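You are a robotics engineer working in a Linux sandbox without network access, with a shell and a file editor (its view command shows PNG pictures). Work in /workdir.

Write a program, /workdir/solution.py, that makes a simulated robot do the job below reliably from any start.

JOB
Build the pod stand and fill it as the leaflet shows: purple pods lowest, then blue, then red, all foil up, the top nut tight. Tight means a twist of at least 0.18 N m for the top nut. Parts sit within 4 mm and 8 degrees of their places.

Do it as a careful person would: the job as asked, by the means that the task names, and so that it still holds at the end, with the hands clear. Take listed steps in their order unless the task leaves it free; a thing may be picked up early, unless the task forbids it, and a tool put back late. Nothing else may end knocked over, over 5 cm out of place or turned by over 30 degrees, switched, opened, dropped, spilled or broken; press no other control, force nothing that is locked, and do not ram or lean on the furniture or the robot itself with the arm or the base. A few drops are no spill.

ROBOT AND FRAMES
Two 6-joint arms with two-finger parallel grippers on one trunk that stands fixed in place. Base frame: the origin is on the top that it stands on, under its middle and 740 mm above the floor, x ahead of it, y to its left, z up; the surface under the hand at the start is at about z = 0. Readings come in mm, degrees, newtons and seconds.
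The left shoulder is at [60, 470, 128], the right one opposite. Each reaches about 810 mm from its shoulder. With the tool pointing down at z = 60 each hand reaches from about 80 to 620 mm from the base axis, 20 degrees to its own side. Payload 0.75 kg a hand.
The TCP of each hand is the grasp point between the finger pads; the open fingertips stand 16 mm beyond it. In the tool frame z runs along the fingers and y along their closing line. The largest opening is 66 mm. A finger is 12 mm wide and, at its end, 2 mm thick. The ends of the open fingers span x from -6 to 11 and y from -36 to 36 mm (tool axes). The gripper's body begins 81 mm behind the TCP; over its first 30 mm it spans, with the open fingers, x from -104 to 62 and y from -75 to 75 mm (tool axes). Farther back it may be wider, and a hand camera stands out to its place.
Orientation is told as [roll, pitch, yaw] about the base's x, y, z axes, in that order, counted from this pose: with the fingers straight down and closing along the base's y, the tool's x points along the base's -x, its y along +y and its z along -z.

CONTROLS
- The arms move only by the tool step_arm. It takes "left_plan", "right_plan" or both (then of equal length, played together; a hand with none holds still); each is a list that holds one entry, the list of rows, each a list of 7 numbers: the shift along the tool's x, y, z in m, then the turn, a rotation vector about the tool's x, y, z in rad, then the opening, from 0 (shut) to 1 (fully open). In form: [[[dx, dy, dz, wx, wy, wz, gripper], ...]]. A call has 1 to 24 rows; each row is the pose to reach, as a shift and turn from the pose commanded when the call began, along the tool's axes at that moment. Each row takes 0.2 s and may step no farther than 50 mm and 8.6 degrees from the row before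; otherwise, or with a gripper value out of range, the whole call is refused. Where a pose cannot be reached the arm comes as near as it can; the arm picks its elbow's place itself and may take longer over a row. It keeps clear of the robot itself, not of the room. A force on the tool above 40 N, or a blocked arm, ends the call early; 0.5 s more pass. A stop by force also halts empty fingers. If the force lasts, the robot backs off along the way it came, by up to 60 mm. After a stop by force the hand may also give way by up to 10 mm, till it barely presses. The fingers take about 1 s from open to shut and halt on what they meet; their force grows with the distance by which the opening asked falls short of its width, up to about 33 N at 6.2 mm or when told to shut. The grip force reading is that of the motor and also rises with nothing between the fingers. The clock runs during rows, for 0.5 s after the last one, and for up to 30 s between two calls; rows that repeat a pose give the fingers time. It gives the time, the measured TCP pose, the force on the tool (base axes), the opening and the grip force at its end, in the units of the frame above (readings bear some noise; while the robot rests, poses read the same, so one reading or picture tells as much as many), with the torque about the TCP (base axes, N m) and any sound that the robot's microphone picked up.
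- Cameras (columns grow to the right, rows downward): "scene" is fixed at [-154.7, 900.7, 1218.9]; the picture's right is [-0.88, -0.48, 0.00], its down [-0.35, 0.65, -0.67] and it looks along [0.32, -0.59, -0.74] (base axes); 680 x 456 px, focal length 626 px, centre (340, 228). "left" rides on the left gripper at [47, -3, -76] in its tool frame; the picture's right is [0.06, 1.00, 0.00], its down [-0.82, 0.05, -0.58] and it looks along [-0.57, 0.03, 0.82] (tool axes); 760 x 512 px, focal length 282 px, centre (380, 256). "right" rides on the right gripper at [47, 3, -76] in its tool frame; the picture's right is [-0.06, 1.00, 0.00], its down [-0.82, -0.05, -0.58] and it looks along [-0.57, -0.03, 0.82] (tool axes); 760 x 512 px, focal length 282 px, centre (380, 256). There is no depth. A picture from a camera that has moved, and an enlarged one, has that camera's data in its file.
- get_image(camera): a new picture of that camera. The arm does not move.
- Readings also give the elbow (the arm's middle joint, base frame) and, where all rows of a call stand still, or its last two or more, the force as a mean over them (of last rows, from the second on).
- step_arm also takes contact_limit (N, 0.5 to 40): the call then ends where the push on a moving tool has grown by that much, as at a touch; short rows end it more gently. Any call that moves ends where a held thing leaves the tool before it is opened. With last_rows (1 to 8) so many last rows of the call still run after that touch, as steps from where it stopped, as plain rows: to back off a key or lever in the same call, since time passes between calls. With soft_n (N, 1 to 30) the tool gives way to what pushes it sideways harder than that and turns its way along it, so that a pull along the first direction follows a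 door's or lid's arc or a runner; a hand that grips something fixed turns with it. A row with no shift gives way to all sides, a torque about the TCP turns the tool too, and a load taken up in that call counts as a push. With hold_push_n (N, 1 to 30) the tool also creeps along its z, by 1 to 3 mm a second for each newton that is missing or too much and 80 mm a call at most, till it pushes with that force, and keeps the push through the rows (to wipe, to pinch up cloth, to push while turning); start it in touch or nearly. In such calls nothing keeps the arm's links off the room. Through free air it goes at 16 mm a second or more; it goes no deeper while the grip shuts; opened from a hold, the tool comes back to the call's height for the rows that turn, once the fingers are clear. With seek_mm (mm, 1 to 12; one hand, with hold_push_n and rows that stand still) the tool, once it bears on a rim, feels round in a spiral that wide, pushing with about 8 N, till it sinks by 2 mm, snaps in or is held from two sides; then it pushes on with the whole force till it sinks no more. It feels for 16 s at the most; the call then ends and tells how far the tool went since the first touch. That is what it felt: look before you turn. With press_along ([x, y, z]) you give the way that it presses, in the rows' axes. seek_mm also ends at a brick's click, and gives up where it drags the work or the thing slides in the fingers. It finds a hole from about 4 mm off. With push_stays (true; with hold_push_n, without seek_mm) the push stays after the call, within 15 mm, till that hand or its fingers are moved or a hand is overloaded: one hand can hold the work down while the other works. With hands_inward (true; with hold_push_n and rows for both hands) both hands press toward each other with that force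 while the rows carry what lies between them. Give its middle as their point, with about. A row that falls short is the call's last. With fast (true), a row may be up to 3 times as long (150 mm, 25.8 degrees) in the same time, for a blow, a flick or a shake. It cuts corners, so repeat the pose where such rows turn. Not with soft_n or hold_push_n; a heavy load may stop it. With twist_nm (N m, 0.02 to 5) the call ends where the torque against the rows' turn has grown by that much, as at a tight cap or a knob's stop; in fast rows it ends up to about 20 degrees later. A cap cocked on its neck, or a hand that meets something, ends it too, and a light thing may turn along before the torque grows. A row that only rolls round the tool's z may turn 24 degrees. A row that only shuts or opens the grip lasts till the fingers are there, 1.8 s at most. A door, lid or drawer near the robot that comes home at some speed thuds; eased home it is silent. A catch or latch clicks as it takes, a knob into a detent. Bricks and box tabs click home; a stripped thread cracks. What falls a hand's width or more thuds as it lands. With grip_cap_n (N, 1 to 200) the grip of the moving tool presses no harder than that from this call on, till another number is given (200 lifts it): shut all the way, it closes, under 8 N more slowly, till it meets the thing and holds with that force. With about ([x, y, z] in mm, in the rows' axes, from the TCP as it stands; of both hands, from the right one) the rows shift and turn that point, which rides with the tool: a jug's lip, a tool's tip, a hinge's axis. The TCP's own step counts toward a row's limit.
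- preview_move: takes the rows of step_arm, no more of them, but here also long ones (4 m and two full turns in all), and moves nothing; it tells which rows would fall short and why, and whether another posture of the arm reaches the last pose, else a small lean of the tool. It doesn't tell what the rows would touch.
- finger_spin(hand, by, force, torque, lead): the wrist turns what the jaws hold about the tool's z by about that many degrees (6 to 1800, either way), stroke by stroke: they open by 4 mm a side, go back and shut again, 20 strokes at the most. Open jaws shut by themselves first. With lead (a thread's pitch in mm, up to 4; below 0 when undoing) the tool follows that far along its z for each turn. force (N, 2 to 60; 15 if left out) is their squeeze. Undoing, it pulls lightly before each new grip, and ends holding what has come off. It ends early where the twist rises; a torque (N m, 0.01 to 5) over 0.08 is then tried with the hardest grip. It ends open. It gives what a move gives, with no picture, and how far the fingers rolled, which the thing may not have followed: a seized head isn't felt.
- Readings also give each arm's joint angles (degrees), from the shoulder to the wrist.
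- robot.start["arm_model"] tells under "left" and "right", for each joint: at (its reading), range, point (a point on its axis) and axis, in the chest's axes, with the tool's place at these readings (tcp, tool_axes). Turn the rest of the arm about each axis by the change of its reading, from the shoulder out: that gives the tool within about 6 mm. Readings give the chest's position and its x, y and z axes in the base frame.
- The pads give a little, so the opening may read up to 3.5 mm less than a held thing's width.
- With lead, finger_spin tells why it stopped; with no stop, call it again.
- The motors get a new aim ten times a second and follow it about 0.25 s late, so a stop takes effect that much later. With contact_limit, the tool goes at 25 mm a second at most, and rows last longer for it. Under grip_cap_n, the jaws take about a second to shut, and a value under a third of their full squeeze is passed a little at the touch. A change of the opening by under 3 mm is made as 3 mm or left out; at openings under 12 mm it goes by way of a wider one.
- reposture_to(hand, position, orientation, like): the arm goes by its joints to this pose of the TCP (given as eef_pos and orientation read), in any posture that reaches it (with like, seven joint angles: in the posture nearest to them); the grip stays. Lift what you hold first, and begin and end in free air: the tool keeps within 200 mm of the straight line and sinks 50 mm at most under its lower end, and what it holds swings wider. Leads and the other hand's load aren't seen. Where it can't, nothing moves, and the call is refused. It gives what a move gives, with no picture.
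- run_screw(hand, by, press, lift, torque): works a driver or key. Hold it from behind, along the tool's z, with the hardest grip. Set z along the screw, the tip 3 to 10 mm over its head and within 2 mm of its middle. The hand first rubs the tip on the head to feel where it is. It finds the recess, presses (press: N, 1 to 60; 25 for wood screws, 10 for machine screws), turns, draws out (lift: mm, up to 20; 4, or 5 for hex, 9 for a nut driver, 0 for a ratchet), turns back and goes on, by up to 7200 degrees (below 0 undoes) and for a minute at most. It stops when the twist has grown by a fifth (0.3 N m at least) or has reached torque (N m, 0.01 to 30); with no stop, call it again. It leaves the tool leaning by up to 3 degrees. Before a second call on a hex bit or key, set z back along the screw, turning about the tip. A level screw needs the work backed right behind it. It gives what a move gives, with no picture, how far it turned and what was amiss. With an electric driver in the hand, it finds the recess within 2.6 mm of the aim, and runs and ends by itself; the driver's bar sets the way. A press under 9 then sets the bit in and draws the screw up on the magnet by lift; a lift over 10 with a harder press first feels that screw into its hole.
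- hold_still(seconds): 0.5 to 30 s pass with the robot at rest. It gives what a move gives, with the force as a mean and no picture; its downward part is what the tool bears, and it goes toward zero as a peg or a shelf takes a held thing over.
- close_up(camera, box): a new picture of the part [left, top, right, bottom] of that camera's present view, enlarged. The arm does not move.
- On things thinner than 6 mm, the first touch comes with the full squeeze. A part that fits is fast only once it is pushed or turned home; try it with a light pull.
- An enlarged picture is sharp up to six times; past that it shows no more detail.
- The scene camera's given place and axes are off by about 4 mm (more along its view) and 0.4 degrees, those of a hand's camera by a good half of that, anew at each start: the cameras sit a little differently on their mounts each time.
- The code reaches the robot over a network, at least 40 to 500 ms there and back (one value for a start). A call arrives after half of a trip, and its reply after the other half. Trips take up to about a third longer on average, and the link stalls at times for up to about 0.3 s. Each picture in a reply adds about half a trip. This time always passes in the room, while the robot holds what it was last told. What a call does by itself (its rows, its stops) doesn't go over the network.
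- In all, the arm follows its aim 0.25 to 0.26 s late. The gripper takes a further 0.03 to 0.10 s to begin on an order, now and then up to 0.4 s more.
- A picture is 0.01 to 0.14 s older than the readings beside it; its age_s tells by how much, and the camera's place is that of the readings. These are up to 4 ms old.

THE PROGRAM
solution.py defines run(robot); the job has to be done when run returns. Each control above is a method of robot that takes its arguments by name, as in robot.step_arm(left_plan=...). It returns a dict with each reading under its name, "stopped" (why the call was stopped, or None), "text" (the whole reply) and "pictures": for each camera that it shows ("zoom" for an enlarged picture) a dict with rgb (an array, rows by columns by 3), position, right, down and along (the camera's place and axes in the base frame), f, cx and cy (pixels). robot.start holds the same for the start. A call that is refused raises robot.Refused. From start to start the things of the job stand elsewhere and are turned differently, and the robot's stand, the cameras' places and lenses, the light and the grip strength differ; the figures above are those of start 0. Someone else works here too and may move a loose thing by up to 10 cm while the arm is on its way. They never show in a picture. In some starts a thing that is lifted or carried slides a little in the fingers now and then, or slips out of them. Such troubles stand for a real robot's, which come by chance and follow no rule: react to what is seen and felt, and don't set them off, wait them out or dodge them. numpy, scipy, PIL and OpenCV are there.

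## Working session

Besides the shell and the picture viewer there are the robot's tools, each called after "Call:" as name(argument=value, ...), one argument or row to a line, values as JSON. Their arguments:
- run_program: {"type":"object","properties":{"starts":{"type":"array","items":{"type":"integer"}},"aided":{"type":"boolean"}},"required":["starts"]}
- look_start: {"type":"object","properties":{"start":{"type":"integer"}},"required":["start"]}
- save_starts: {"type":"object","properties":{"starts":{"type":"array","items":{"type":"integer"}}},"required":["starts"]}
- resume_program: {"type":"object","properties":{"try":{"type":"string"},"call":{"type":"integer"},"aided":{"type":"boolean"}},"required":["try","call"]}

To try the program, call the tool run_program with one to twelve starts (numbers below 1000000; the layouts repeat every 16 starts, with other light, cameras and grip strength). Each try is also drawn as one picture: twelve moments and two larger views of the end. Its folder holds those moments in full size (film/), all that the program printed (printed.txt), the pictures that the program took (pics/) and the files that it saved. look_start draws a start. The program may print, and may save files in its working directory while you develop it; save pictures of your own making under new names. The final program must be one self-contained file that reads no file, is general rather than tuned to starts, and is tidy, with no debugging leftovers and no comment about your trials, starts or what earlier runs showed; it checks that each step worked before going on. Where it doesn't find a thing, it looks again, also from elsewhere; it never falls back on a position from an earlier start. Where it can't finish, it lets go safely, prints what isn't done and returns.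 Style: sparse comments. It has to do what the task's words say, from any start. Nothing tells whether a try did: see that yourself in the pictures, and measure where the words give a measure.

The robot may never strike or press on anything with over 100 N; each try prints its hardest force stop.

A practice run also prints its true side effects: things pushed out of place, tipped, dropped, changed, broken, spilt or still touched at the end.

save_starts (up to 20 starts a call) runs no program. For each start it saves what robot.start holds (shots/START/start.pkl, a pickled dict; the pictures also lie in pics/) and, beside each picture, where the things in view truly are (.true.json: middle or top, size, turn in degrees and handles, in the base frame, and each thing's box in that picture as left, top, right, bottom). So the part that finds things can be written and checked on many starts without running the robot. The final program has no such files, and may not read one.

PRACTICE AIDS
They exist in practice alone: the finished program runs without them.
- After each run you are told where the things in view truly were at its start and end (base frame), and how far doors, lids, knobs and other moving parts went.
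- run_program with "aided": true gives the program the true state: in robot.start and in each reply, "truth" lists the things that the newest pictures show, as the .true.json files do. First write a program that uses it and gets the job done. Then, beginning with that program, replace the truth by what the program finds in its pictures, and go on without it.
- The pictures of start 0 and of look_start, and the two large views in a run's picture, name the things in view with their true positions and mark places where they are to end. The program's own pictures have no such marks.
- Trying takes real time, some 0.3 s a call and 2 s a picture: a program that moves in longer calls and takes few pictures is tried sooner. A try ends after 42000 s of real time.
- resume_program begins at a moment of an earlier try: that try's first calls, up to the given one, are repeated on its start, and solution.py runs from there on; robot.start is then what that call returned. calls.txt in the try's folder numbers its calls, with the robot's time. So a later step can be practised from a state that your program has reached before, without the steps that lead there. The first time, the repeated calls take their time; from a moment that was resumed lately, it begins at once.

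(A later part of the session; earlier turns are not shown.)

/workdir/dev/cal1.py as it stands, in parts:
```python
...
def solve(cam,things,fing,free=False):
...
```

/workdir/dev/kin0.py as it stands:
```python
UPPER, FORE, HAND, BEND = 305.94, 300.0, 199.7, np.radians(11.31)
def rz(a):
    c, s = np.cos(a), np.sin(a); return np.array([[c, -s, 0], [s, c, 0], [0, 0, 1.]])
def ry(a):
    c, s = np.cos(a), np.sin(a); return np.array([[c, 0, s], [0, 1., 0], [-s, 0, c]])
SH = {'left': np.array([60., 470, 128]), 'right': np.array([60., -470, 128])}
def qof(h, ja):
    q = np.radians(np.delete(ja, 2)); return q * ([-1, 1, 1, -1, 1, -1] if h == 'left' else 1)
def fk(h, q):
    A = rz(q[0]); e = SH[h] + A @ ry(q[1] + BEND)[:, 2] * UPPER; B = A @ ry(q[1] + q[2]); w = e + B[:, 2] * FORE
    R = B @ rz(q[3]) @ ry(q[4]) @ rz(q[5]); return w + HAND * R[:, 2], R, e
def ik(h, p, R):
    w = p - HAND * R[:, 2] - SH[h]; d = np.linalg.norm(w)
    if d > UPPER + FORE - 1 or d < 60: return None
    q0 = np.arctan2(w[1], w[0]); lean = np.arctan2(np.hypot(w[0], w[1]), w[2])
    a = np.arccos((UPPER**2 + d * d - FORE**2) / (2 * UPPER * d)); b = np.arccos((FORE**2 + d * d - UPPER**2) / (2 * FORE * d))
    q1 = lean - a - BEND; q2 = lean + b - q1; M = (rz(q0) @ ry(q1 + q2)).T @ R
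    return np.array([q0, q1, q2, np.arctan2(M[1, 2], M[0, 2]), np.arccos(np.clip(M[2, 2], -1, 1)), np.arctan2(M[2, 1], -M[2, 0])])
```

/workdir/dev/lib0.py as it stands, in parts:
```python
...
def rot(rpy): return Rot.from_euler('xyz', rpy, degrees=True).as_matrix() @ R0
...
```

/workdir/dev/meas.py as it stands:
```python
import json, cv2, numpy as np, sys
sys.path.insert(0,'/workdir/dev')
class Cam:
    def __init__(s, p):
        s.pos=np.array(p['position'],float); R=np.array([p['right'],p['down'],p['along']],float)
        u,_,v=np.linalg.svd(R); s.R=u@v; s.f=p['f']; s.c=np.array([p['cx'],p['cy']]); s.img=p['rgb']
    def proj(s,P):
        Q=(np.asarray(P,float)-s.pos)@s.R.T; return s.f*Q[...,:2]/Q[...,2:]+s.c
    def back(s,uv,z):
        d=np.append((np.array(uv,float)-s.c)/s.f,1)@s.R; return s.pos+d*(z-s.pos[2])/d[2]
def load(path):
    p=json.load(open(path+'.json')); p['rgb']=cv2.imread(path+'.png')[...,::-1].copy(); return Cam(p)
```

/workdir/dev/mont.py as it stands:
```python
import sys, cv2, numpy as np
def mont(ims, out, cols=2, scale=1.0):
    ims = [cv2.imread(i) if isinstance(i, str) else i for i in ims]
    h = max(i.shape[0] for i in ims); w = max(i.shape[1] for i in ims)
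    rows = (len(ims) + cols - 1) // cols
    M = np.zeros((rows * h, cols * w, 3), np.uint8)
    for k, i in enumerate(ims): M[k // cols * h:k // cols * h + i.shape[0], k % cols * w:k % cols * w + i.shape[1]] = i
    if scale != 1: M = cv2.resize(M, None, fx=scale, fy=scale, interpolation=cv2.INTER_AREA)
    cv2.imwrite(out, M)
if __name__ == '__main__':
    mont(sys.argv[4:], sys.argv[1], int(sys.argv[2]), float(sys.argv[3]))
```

View /tmp/a.png

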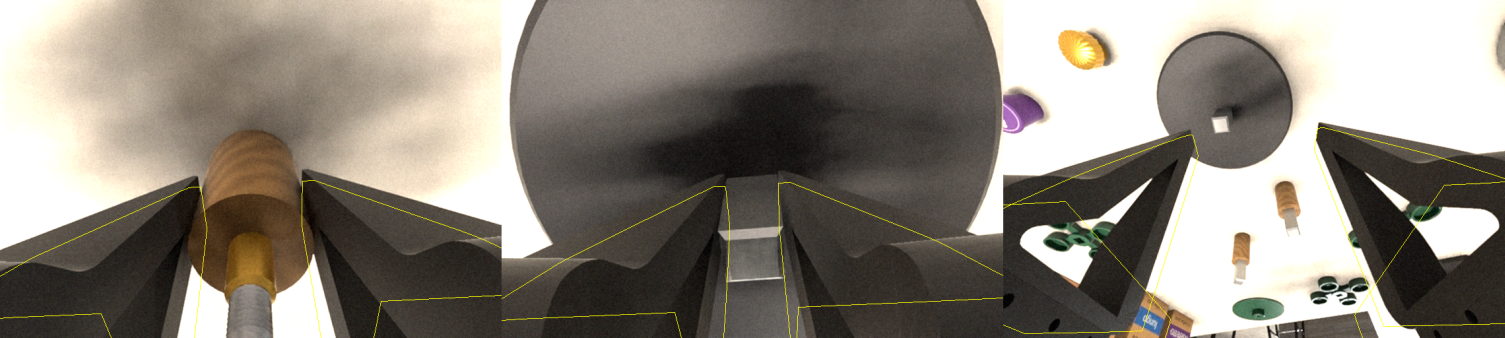

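```bash
cd /workdir; python3 - <<'EOF'
import sys,pickle; sys.path.insert(0,'/workdir/dev')
from meas import *
exec(open('/workdir/dev/lib0.py').read()); exec(open('/workdir/dev/kin0.py').read())
np.set_printoptions(suppress=True,precision=3,linewidth=200)
for run in ('007_start0','007_start5'):
  L=pickle.load(open(f'runs/{run}/log.pkl','rb'))
  for h in ('left','right'):
    a=[];b=[];c_=[];d=[]
    for t,r in L:
        if t=='cal' and h in r['pictures']:
            c=Cam(r['pictures'][h]); R=rot(r[h+'_orientation']); p=np.array(r[h+'_eef_pos']); a.append(R.T@(c.pos-p)); b.append(R.T@c.R.T)
            p2,R2,_=fk(h,qof(h,r[h+'_joint angles'])); c_.append(np.r_[p2-p,np.degrees(Rot.from_matrix(R2@R.T).as_rotvec())]); d.append(r['chest position'])
    M=Rot.from_matrix(b); m=M.mean()
    print(h,np.mean(a,0),np.std(a,0),m.as_rotvec(),np.degrees((M*m.inv()).as_rotvec().std(0)),'fk-read',np.std(c_,0),np.std(d,0))
EOF
```

```text
left [ 46.093  -2.659 -75.853] [0.146 0.115 0.143] [-0.491 -0.462  1.46 ] [0.038 0.038 0.036] fk-read [0.277 0.232 0.257 0.044 0.06  0.039] [0. 0. 0.]
right [ 46.803   2.408 -74.581] [0.184 0.163 0.179] [-0.469 -0.499  1.574] [0.027 0.047 0.033] fk-read [0.187 0.217 0.29  0.04  0.049 0.05 ] [0. 0. 0.]
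left [ 46.064  -2.615 -75.811] [0.18  0.218 0.21 ] [-0.491 -0.462  1.46 ] [0.045 0.067 0.047] fk-read [0.227 0.299 0.391 0.061 0.053 0.048] [0. 0. 0.]
right [ 46.689   2.325 -74.57 ] [0.187 0.212 0.275] [-0.469 -0.499  1.574] [0.026 0.042 0.059] fk-read [0.223 0.255 0.306 0.044 0.054 0.046] [0. 0. 0.]
```

```bash
mkdir -p /workdir/src; cd /workdir; cat > src/10_geom.py <<'EOF'
"""Builds the pod stand and fills it, guided by the two hand cameras.

Lengths are in mm, angles in rad, poses are 4x4 matrices in the base frame.
"""
import cv2
import numpy as np
from scipy.ndimage import gaussian_filter1d
from scipy.spatial import ConvexHull
from scipy.spatial.transform import Rotation

DEG = np.pi / 180
QUARTER = np.pi / 2
UP = np.array([0.0, 0.0, 1.0])
TOOL_DOWN = np.diag([-1.0, 1.0, -1.0])


class Trouble(Exception):
    """A step did not work."""


# ---------------------------------------------------------------- geometry

def unit(v):
    return v / np.maximum(np.linalg.norm(v, axis=-1, keepdims=True), 1e-12)


def ry(a):
    c, s = np.cos(a), np.sin(a)
    return np.array([[c, 0, s], [0, 1, 0], [-s, 0, c]])


def rz(a):
    c, s = np.cos(a), np.sin(a)
    return np.array([[c, -s, 0], [s, c, 0], [0, 0, 1]])


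def turn(vector):
    return cv2.Rodrigues(np.array(vector, float))[0]


def turn_of(R):
    return Rotation.from_matrix(R).as_rotvec()


def pose(p=(0, 0, 0), R=None):
    T = np.eye(4)
    T[:3, 3] = p
    if R is not None:
        T[:3, :3] = R
    return T


def inverse(T):
    return pose(-T[:3, :3].T @ T[:3, 3], T[:3, :3].T)


def carry(T, points):
    return np.asarray(points, float) @ T[:3, :3].T + T[:3, 3]


def nudged(T, shift=(0, 0, 0), spin=(0, 0, 0)):
    return pose(T[:3, 3] + shift, turn(spin) @ T[:3, :3])


def raised(T, dz):
    return pose(T[:3, 3] + dz * UP, T[:3, :3])


def difference(T, reference):
    return np.r_[T[:3, 3] - reference[:3, 3], turn_of(T[:3, :3] @ reference[:3, :3].T)]


def apart(A, B):
    return float(np.hypot(*(A[:2, 3] - B[:2, 3])))


def wrap(a, period=2 * np.pi):
    return (a + period / 2) % period - period / 2


def yaw_of(T):
    return np.arctan2(T[1, 0] - T[0, 1], T[0, 0] + T[1, 1])


def lean_of(T):
    return np.arccos(np.clip(T[2, 2], -1, 1))


def standing(x, y, z=0.0, yaw=0.0):
    return pose((x, y, z), rz(yaw))


def hand_pose(p, heading, tilt):
    """Fingers close level and point down, leaning by tilt towards the heading."""
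    return pose(p, rz(heading) @ ry(-tilt) @ TOOL_DOWN)


def spread(shift, spin, axes=None):
    """Covariance of a pose from its standard deviations along and about three axes."""
    B = np.kron(np.eye(2), np.eye(3) if axes is None else axes)
    return B @ np.diag(np.r_[np.ones(3) * shift, np.ones(3) * spin] ** 2) @ B.T


# ---------------------------------------------------------------- shapes

class Shape:
    """The edges that a thing shows and the convex solids that hide what is behind it."""

    def __init__(self):
        self.solids, self.cones, self.edges = [], [], []
        self.table = None
        self.middle, self.radius = np.zeros(3), 0.0
        self.corners = np.zeros((0, 3))

    def hull(self, points):
        points = np.array(points, float)
        planes = np.unique(ConvexHull(points).equations.round(4), axis=0)
        middle = points.mean(0)
        radius = np.linalg.norm(points - middle, axis=1).max()
        self.solids.append((planes[:, :3], -planes[:, 3] - 0.06, middle, radius))
        self.corners = np.vstack([self.corners, points])
        self.middle = (self.corners.min(0) + self.corners.max(0)) / 2
        self.radius = np.linalg.norm(self.corners - self.middle, axis=1).max()
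        return self

    def _edge(self, points, tangents, face_a, face_b, length, crease, colour):
        n = len(points)
        vectors = [np.broadcast_to(v, (n, 3)) for v in (points, tangents, face_a, face_b)]
        self.edges.append(np.column_stack(vectors + [np.full(n, v) for v in (length, crease, colour)]))

    def _line(self, a, b, face_a, face_b, crease, colour):
        length = np.linalg.norm(b - a)
        n = max(2, int(length / 1.5))
        points = a + (np.arange(1, n + 1) / (n + 1))[:, None] * (b - a)
        self._edge(points, unit(b - a), face_a, face_b, length / n, crease, colour)

    def lathe(self, profile, colour, at=(0, 0), creases=(), skip=()):
        """A round body; the profile (radius, z) runs from the foot up the outside and inwards."""
        profile = np.array(profile, float)
        origin = np.array([at[0], at[1], 0.0])
        along = unit(np.diff(profile, axis=0))
        normals = np.c_[along[:, 1], -along[:, 0]]
        for i in range(1, len(profile) - 1):
            r, z = profile[i]
            if i not in skip and (along[i - 1] @ normals[i] > 0 or i in creases):
                n = int(24 + 2 * r)
                out = ring(1, 0, n)
                a, b = (k[0] * out + k[1] * UP for k in normals[i - 1:i + 1])
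                self._edge(origin + ring(r, z, n), np.cross(UP, out), a, b, 2 * np.pi * r / n, i in creases, colour)
        for (r0, z0), (r1, z1) in zip(profile, profile[1:]):
            if z1 > z0:
                self.hull(origin + np.vstack([ring(r0, z0, 24), ring(r1, z1, 24)]))
            if z1 > z0 + 3.5:
                self.cones.append((origin, r0, z0, r1, z1, colour))
        return self

    def block(self, levels, colour, at=(0, 0), yaw=0.0, creases=()):
        """A four-sided body; levels are (half length, half width, z) from the foot up."""
        T = standing(at[0], at[1], 0, yaw)
        rims = [carry(T, [(a, -b, z), (a, b, z), (-a, b, z), (-a, -b, z)]) for a, b, z in levels]
        sides = [unit(np.cross(np.roll(A, -1, 0) - A, B - A)) for A, B in zip(rims, rims[1:])]
        faces = [np.tile(-UP, (4, 1))] + sides + [np.tile(UP, (4, 1))]
        for k in range(4):
            self._line(rims[0][k], rims[1][k], sides[0][k], sides[0][k - 1], False, colour)
            for i, rim in enumerate(rims):
                self._line(rim[k - 1], rim[k], faces[i][k - 1], faces[i + 1][k - 1], i in creases, colour)
        return self.hull(np.vstack(rims))

    def square_hole(self, half, z, face):
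        for k in range(4):
            a, b = carry(standing(0, 0, z, k * QUARTER), [(half, -half, 0), (half, half, 0)])
            self._line(a, b, face, face, True, PLAIN)
        return self

    def outline(self, eye):
        """Rows of (point, tangent, outward direction, length, colour) that can be seen from eye."""
        if self.table is None:
            self.table = np.vstack(self.edges)
        t = self.table
        front_a, front_b = (((eye - t[:, :3]) * t[:, k:k + 3]).sum(1) > 0 for k in (6, 9))
        rim = front_a != front_b
        rows = np.column_stack([t[:, :6], t[:, 6:9] + t[:, 9:12], t[:, 12], np.where(rim, t[:, 14], PLAIN)])
        rows = [rows[rim | (front_a & (t[:, 13] > 0))]]
        for origin, r0, z0, r1, z1, colour in self.cones:
            v = eye - origin
            k = (r0 + (r1 - r0) * (v[2] - z0) / (z1 - z0)) / max(np.hypot(v[0], v[1]), 1e-6)
            n = int((z1 - z0) / 1.5)
            for side in (-1, 1) if abs(k) < 1 else ():
                out = rz(np.arctan2(v[1], v[0]) + side * np.arccos(k))[:, 0]
                a, b = origin + r0 * out + z0 * UP, origin + r1 * out + z1 * UP
                points = a + (np.arange(1, n + 1) / (n + 1))[:, None] * (b - a)
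                rows.append(np.column_stack([points, np.tile(np.r_[unit(b - a), out, 1.5, colour], (n, 1))]))
        rows = np.vstack(rows)
        return rows[~self.hides(eye, rows[:, :3])]

    def hides(self, eye, points):
        hidden = np.zeros(len(points), bool)
        rays = points - eye
        directions = unit(rays)
        for normals, offsets, middle, radius in self.solids:
            w = middle - eye
            near = np.flatnonzero((w @ w - (directions @ w) ** 2 < radius ** 2) & ~hidden)
            if len(near):
                rate = rays[near] @ normals.T
                t = (offsets - normals @ eye) / np.where(np.abs(rate) < 1e-9, 1e-9, rate)
                hidden[near] = np.where(rate < 0, t, 0).max(1) < np.where(rate >= 0, t, 1).min(1)
        return hidden


def ring(radius, z, n):
    a = (np.arange(n) + 0.5) * 2 * np.pi / n
    return np.c_[radius * np.cos(a), radius * np.sin(a), np.full(n, float(z))]


PLAIN, PURPLE, BLUE, RED, GREEN, WOOD, BRASS, DARK = range(8)
CUPS = [48 * rz(k * QUARTER)[:, 0] for k in range(4)]


def with_peg(shape, z):
    return shape.block([(7, 7, z), (7, 7, z + 28.5), (5.5, 5.5, z + 30)], PLAIN, creases=(1, 2))


def pod_shape(colour):
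    return Shape().lathe([(0, 0), (14.1, 0), (17.4, 25.8), (19, 25.8), (19, 27), (0, 27)], colour)


def tier_shape():
    shape = Shape().lathe([(0, 0), (16, 0), (16, 14), (0, 14)], GREEN).square_hole(7.3, 14, UP)
    cup = [(0, 0), (19, 0), (20, 1), (20, 12.5), (19, 13.5), (16.3, 13.5), (16.3, 4)]
    for k, at in enumerate(CUPS):
        shape.lathe(cup, GREEN, at, creases=(5,))
        shape.block([(8, 7, 0), (8, 7, 9)], GREEN, at * 22 / 48, k * QUARTER)
    return shape


def post_body():
    return Shape().lathe([(0, 0), (14, 0), (14, 44), (0, 44)], WOOD).square_hole(7.3, 0, -UP)


def top_post_shape():
    shape = post_body().lathe([(0, 44), (4.8, 44), (4.8, 59), (0, 59)], BRASS)
    return shape.lathe([(0, 59), (3.8, 59), (3.8, 72.3), (3.1, 73), (0, 73)], PLAIN)


class Kind:
    def __init__(self, name, colour, count, shape, drums, square=False):
        self.name, self.colour, self.count, self.shape, self.square = name, colour, count, shape, square
        self.drums = np.array(drums, float)  # upright cylinders (x, y, radius, top) that enclose it
        self.height = self.drums[:, 3].max()
        self.radius = (np.hypot(self.drums[:, 0], self.drums[:, 1]) + self.drums[:, 2]).max()


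PODS = [Kind(name + " pod", colour, 4, pod_shape(colour), [(0, 0, 19, 27)])
        for name, colour in (("purple", PURPLE), ("blue", BLUE), ("red", RED))]
BASE = Kind("base", DARK, 1, with_peg(Shape().lathe([(0, 0), (68, 0), (68, 13), (65, 16), (0, 16)], DARK), 16),
            [(0, 0, 68, 16), (0, 0, 10, 46)], True)
TIER = Kind("tier", GREEN, 3, tier_shape(), [(0, 0, 16, 14)] + [(c[0], c[1], 20, 14) for c in CUPS], True)
POST = Kind("post", WOOD, 2, with_peg(post_body(), 44), [(0, 0, 14, 44), (0, 0, 10, 74)], True)
TOP_POST = Kind("top post", WOOD, 1, top_post_shape(), [(0, 0, 14, 44), (0, 0, 5, 73)])
LID = Kind("lid", GREEN, 1, Shape().lathe([(0, 0), (68, 0), (68, 3), (16, 3), (16, 15), (5.5, 15), (5.5, 0)],
                                          GREEN, creases=(5,)), [(0, 0, 68, 3), (0, 0, 16, 15)])
NUT = Kind("nut", BRASS, 1, Shape().lathe([(0, 0), (9, 0), (9, 14), (12.4, 14), (12.4, 22.4), (9.7, 25.4), (0, 25.4)],
                                          BRASS), [(0, 0, 12.5, 25.4)])
KINDS = [BASE, TIER, LID, POST, TOP_POST, NUT] + PODS


def finger_shape(width):
    """Both fingers and their carriages in the tool frame, a little oversize."""
    blade = [(x * a, y, z) for x in (-1, 1) for a, y, z in
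             ((8, 0, 17.5), (8, 4, 17.5), (16, 25, -25), (19, 0, -58), (19, 37, -58))]
    carriage = [(x, y, z) for x in (-30, 30) for y in (0, 50) for z in (-50, -81)]
    shape = Shape()
    for side in (-1, 1):
        for points in (blade, carriage):
            shape.hull((np.array(points) + (0, width / 2 + 0.5, 0)) * (1, side, 1))
    return shape
EOF
cat > src/20_vision.py <<'EOF'


# ---------------------------------------------------------------- vision

# hue, its tolerance, least saturation and least chroma, once the table has been made white
PAINTS = {PURPLE: (272, 24, 0.10, 0.07), BLUE: (216, 22, 0.12, 0.10), RED: (0, 14, 0.16, 0.13),
          GREEN: (148, 35, 0.11, 0.03), WOOD: (29, 11, 0.24, 0.07), BRASS: (44, 9, 0.40, 0.12)}
EDGE_MIX = np.array([[0.33, 0.34, 0.33], [1.0, -1.0, 0.0], [-0.45, -0.45, 0.9]], np.float32).T
TABLE = (30, 660, -570, 600)


def table_colour(rgb):
    pixels = rgb[::4, ::4].reshape(-1, 3).astype(np.float32)
    light = pixels.sum(1)
    pale = pixels.min(1) > 0.55 * pixels.max(1)
    chosen = pale & (light >= np.percentile(light, 60))
    return np.median(pixels[chosen] if chosen.any() else pixels, 0)


class Fit:
    """Where a thing was seen: good is the share of its visible outline that the picture bears out."""

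    def __init__(self, kind, T, cov=None, good=0.0, seen=0.0, size=0.0):
        self.kind, self.T, self.cov, self.good, self.seen, self.size = kind, T, cov, good, seen, size


class View:
    """One picture with the pose of its camera and the fingers that stand before it."""

    def __init__(self, picture, white):
        self.f, self.centre = picture["f"], np.array([picture["cx"], picture["cy"]])
        axes = np.array([picture[k] for k in ("right", "down", "along")]).T
        self.T = self.told = pose(picture["position"], Rotation.from_matrix(axes).as_matrix())
        self.rgb = picture["rgb"]
        self.white = white
        self.size = np.array(self.rgb.shape[1::-1])
        self.fingers = []
        self.cache = {}

    def layer(self, key):
        if key not in self.cache:
            self.cache[key] = self._make(key)
        return self.cache[key]

    def _make(self, key):
        if key == "edges":
            return (self.rgb / self.white).astype(np.float32) @ EDGE_MIX
        if key == "hsv":
            smooth = cv2.GaussianBlur((self.rgb / self.white).astype(np.float32), (0, 0), 1.0)
            return cv2.cvtColor(smooth, cv2.COLOR_RGB2HSV)
        h, s, v = np.moveaxis(self.layer("hsv"), 2, 0)
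        if key == DARK:
            return ((v < 0.56) & (s * v < 0.09)).astype(np.float32)
        hue, tolerance, saturation, chroma = PAINTS[key]
        return ((np.abs(wrap(h - hue, 360)) < tolerance) & (s > saturation) & (s * v > chroma)).astype(np.float32)

    def project(self, points):
        q = carry(inverse(self.T), points)
        return self.f * q[..., :2] / np.maximum(q[..., 2:], 1.0) + self.centre, q[..., 2]

    def on_level(self, uv, z):
        ray = self.T[:3, :3] @ np.r_[(uv - self.centre) / self.f, 1]
        return self.T[:3, 3] + ray * (z - self.T[2, 3]) / min(ray[2], -1e-3)

    def shows(self, points, others=()):
        uv, depth = self.project(points)
        shown = (depth > 15) & (uv > 4).all(1) & (uv < self.size - 4).all(1)
        for shape, T in self.fingers + list(others):
            back = inverse(T)
            shown[shown] = ~shape.hides(carry(back, self.T[:3, 3]), carry(back, points[shown]))
        return shown

    def _sample(self, key, uv):
        x, y = (np.ascontiguousarray(uv[..., k] - 0.5, np.float32) for k in (0, 1))
        return cv2.remap(self.layer(key), x, y, cv2.INTER_LINEAR, borderMode=cv2.BORDER_REPLICATE)

    def edges_near(self, uv, normal, colours, reach):
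        """Along each normal: offset and strength of the best edge, and how well its colour agrees."""
        step, blur = max(0.5, reach / 16), max(1.0, reach / 7)
        n = int((reach + 3 * blur + 2) / step)
        offsets = np.arange(-n, n + 1) * step
        line = uv[:, None] + offsets[:, None] * normal[:, None]
        beside = 1.2 * blur * normal[:, None, ::-1] * (1, -1)
        profile = sum(self._sample("edges", line + k * beside) for k in (-1, 0, 1)) / 3
        slope = np.linalg.norm(gaussian_filter1d(profile, blur / step, axis=1, order=1), axis=2) * blur / step
        light = gaussian_filter1d(profile[..., 0], 2 * blur / step, axis=1)
        agreement = np.full(slope.shape, 0.5, np.float32)
        gap = int(round(2.2 * blur / step))
        for colour in set(colours) - {PLAIN}:
            rows = colours == colour
            paint = gaussian_filter1d(self._sample(colour, line[rows]), blur / step, axis=1)
            inside, outside = np.roll(paint, gap, 1), np.roll(paint, -gap, 1)
            agreement[rows] = inside * (1 - 0.6 * outside)
        strength = slope / (0.25 + light)
        peak = (slope >= np.roll(slope, 1, 1)) & (slope > np.roll(slope, -1, 1)) & (np.abs(offsets) <= reach)
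        score = peak * np.sqrt(strength) * (0.12 + agreement) * np.exp(-0.8 * (offsets / reach) ** 2)
        k, i = np.arange(len(uv)), score.argmax(1).clip(1, 2 * n - 1)
        a, b, c = slope[k, i - 1], slope[k, i], slope[k, i + 1]
        offset = offsets[i] + step * np.clip(0.5 * (a - c) / np.minimum(a - 2 * b + c, -1e-9), -1, 1)
        return offset, np.where(peak[k, i], strength[k, i], 0), agreement[k, i]

    def in_front(self, kind, T, others):
        eye = self.T[:3, 3]
        ray = carry(T, kind.shape.middle) - eye
        width = np.arcsin(min(1, 1.3 * kind.shape.radius / np.linalg.norm(ray)))
        for shape, S in others:
            other = carry(S, shape.middle) - eye
            if np.arccos(np.clip(unit(ray) @ unit(other), -1, 1)) < width + np.arcsin(
                    min(1, shape.radius / np.linalg.norm(other))):
                yield shape, S

    def fit(self, kind, guess, prior, within, others=()):
        """Lays the outline of a thing onto the picture's edges, searching within so many mm of the guess."""
        others = list(self.in_front(kind, guess, others))
        eye, stiffness, T = self.T[:3, 3], np.linalg.inv(prior), guess
        scale = self.f / np.linalg.norm(carry(T, kind.shape.middle) - eye)
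        finest = max(1.6, 0.5 * scale)
        reaches = [r for r in within * scale * 0.65 ** np.arange(12) if r > finest] + [finest] * 3
        for reach in reaches:
            rows = kind.shape.outline(carry(inverse(T), eye))
            points = carry(T, rows[:, :3])
            shown = self.shows(points, others)
            if shown.sum() < 10:
                return Fit(kind, T)
            seen = rows[shown, 9].sum() / rows[:, 9].sum()
            rows, points = rows[shown], points[shown]
            uv, depth = self.project(points)
            tangent, outward = (self.project(points + 0.01 * rows[:, k:k + 3] @ T[:3, :3].T)[0] - uv for k in (3, 6))
            normal = unit(tangent)[:, ::-1] * (1, -1)
            normal[(normal * outward).sum(1) < 0] *= -1
            pixels = np.linalg.norm(tangent, axis=1) * 100 * rows[:, 9]
            offset, strength, agreement = self.edges_near(uv, normal, rows[:, 10].astype(int), reach)
            weight = np.minimum(pixels / 3, 1.5) * np.minimum(strength / 0.08, 1) ** 2 * np.minimum(0.2 + 2 * agreement, 1)
            weight *= np.where(rows[:, 2] < 1.5, 0.4, 1) / max(0.5, reach / 3) ** 2
            push = np.c_[normal, -(normal * (uv - self.centre)).sum(1) / self.f] @ self.T[:3, :3].T
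            push *= (self.f / depth)[:, None]
            J = np.c_[push, np.cross(points - T[:3, 3], push)]
            pull, change = stiffness @ difference(T, guess), np.zeros(6)
            for width in (1.0, 0.6, 0.4, 0.3):
                w = weight / (1 + ((offset - J @ change) / (width * reach)) ** 2) ** 2
                H = J.T @ (J * w[:, None]) + stiffness
                change = np.linalg.solve(H, J.T @ (w * offset) - pull)
            T = nudged(T, change[:3], change[3:])
        borne_out = (np.abs(offset - J @ change) < 0.6 * finest) & (strength > 0.015) & (agreement > 0.2)
        return Fit(kind, T, np.linalg.inv(H), pixels[borne_out].sum() / pixels.sum(), seen, pixels.sum())

    def fit_any_yaw(self, kind, guess, prior, within, others=()):
        fits = [self.fit(kind, nudged(guess, spin=UP * yaw), prior, within, others)
                for yaw in np.arange(0, 90, 18) * DEG]
        return max(fits, key=lambda fit: fit.good)

    def blobs(self, colour, z, area):
        """Places on the table where patches of a colour show at about the given area in mm2."""
        mask = cv2.morphologyEx(self.layer(colour).astype(np.uint8), cv2.MORPH_CLOSE, np.ones((5, 5), np.uint8))
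        _, _, stats, centres = cv2.connectedComponentsWithStats(mask)
        for pixels, uv in zip(stats[1:, cv2.CC_STAT_AREA], centres[1:] + 0.5):
            if pixels > 50:
                p = self.on_level(uv, z)
                ray = p - self.T[:3, 3]
                size = pixels * (ray @ self.T[:3, 2]) ** 3 / np.linalg.norm(ray) / self.f ** 2
                if on_table(p) and 0.3 * area < size < 3 * area:
                    yield p

    def footprints(self, kind):
        """Poses at which the footprint of a flat thing matches its colour, seen from above."""
        step, reach = 3, 26
        x, y = np.meshgrid(np.arange(TABLE[0] - 60, TABLE[1] + 60, step), np.arange(TABLE[2], TABLE[3] + 60, step),
                           indexing="ij")
        points = np.c_[x.ravel(), y.ravel(), np.full(x.size, 0.6 * kind.drums[0, 3])]
        shown = self.shows(points).reshape(x.shape).astype(np.float32)
        paint = self._sample(kind.colour, self.project(points)[0].reshape(x.shape + (2,))) * shown
        u, v = np.mgrid[-reach:reach + 1, -reach:reach + 1] * step
        scores = []
        yaws = np.arange(0, 90, 7.5) * DEG if kind is TIER else [0.0]
        for yaw in yaws:
            discs = zip(kind.drums[:, :2] @ rz(yaw)[:2, :2].T, kind.drums[:, 2])
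            distance = np.min([np.hypot(u - c[0], v - c[1]) - r for c, r in discs], 0)
            score = 0
            for sign, zone in ((1, distance < 0), (-1, (distance > 3) & (distance < 14))):
                kernel = (zone / zone.sum()).astype(np.float32)
                painted, visible = (cv2.filter2D(a, -1, kernel, borderType=cv2.BORDER_CONSTANT) for a in (paint, shown))
                score = score + sign * painted / np.maximum(visible, 0.6)
            scores.append(score)
        best, which = np.max(scores, 0), np.argmax(scores, 0)
        for _ in range(kind.count + 1):
            i = np.unravel_index(best.argmax(), best.shape)
            if best[i] < 0.5:
                break
            if on_table((x[i], y[i])):
                yield standing(x[i], y[i], 0, yaws[which[i]])
            best[np.hypot(x - x[i], y - y[i]) < 80] = 0

    def find(self, slack, kinds=KINDS):
        """All the things that stand on the table; slack scales the doubt about the camera's pose."""
        prior = spread((15, 15, 1.0 * slack), (0.3 * DEG * slack, 0.3 * DEG * slack, 10 * DEG))
        fits = []
        for kind in kinds:
            if kind in (BASE, TIER, LID):
                guesses = self.footprints(kind)
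            else:
                z, area = {WOOD: (25, 950), BRASS: (16, 520)}.get(kind.colour, (19, 1300))
                guesses = [standing(p[0], p[1]) for p in self.blobs(kind.colour, z, area)]
            for guess in guesses:
                fit = self.fit(kind, guess, prior, 9)
                if kind in (BASE, POST) and fit.good > 0.4:
                    fit = self.fit_any_yaw(kind, fit.T, prior, 2.5)
                if fit.good > 0.68 and fit.seen > 0.55 and fit.size > 45:
                    fits.append(fit)
        kept = []
        for fit in sorted(fits, key=lambda fit: -fit.good):
            if all(apart(fit.T, other.T) > 20 for other in kept):
                kept.append(fit)
        return kept


def on_table(p):
    x0, x1, y0, y1 = TABLE
    return x0 < p[0] < x1 and y0 < p[1] < y1 and (p[0] < 580 or p[1] > -90) and np.hypot(p[0] - 60, abs(p[1]) - 470) > 100
EOF
cat > dev/tv.py <<'EOF'
import sys,pickle,time,glob; sys.path.insert(0,'/workdir/dev')
from mont import mont
for f in sorted(glob.glob('/workdir/src/[12]*.py')): exec(compile(open(f).read(),f,'exec'))
np.set_printoptions(suppress=True,precision=2,linewidth=200)
def draw(v,fits,text=True):
    im=np.ascontiguousarray(v.rgb[...,::-1])
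    for f in fits:
        r=f.kind.shape.outline(carry(inverse(f.T),v.T[:3,3])); P=carry(f.T,r[:,:3]); P=P[v.shows(P)]
        uv=v.project(P)[0]
        for p in uv-.5: cv2.circle(im,(int(p[0]*16),int(p[1]*16)),8,(0,255,255),-1,cv2.LINE_AA,4)
        if text and len(uv): cv2.putText(im,f'{f.kind.name[:6]} {f.good:.2f}',tuple(int(a) for a in uv.min(0)),0,.5,(255,255,255),1,cv2.LINE_AA)
    return im
if __name__=='__main__':
    L=pickle.load(open('runs/007_start0/log.pkl','rb')); o=[]
    for t,r in [x for x in L if x[0]=='cal'][::4]:
        h=list(r['pictures'])[0]; p=r['pictures'][h]; v=View(p,table_colour(p['rgb']))
        v.fingers=[(finger_shape(66),pose(r[h+'_eef_pos'],Rotation.from_euler('xyz',r[h+'_orientation'],degrees=True).as_matrix()@TOOL_DOWN))]
        t0=time.time(); fits=v.find(15); print(len(fits),round(time.time()-t0,2),end='; '); o.append(draw(v,fits))
    mont(o[1:10],'/tmp/a.png',3,.66)
EOF
rm -f /tmp/a.png; python3 dev/tv.py
```

```text
9 0.56; 9 0.53; 5 0.54; 4 0.52; 9 0.53; 5 0.61; 2 0.61; 12 0.76; 4 0.53; 9 0.75; 5 0.59; 
```

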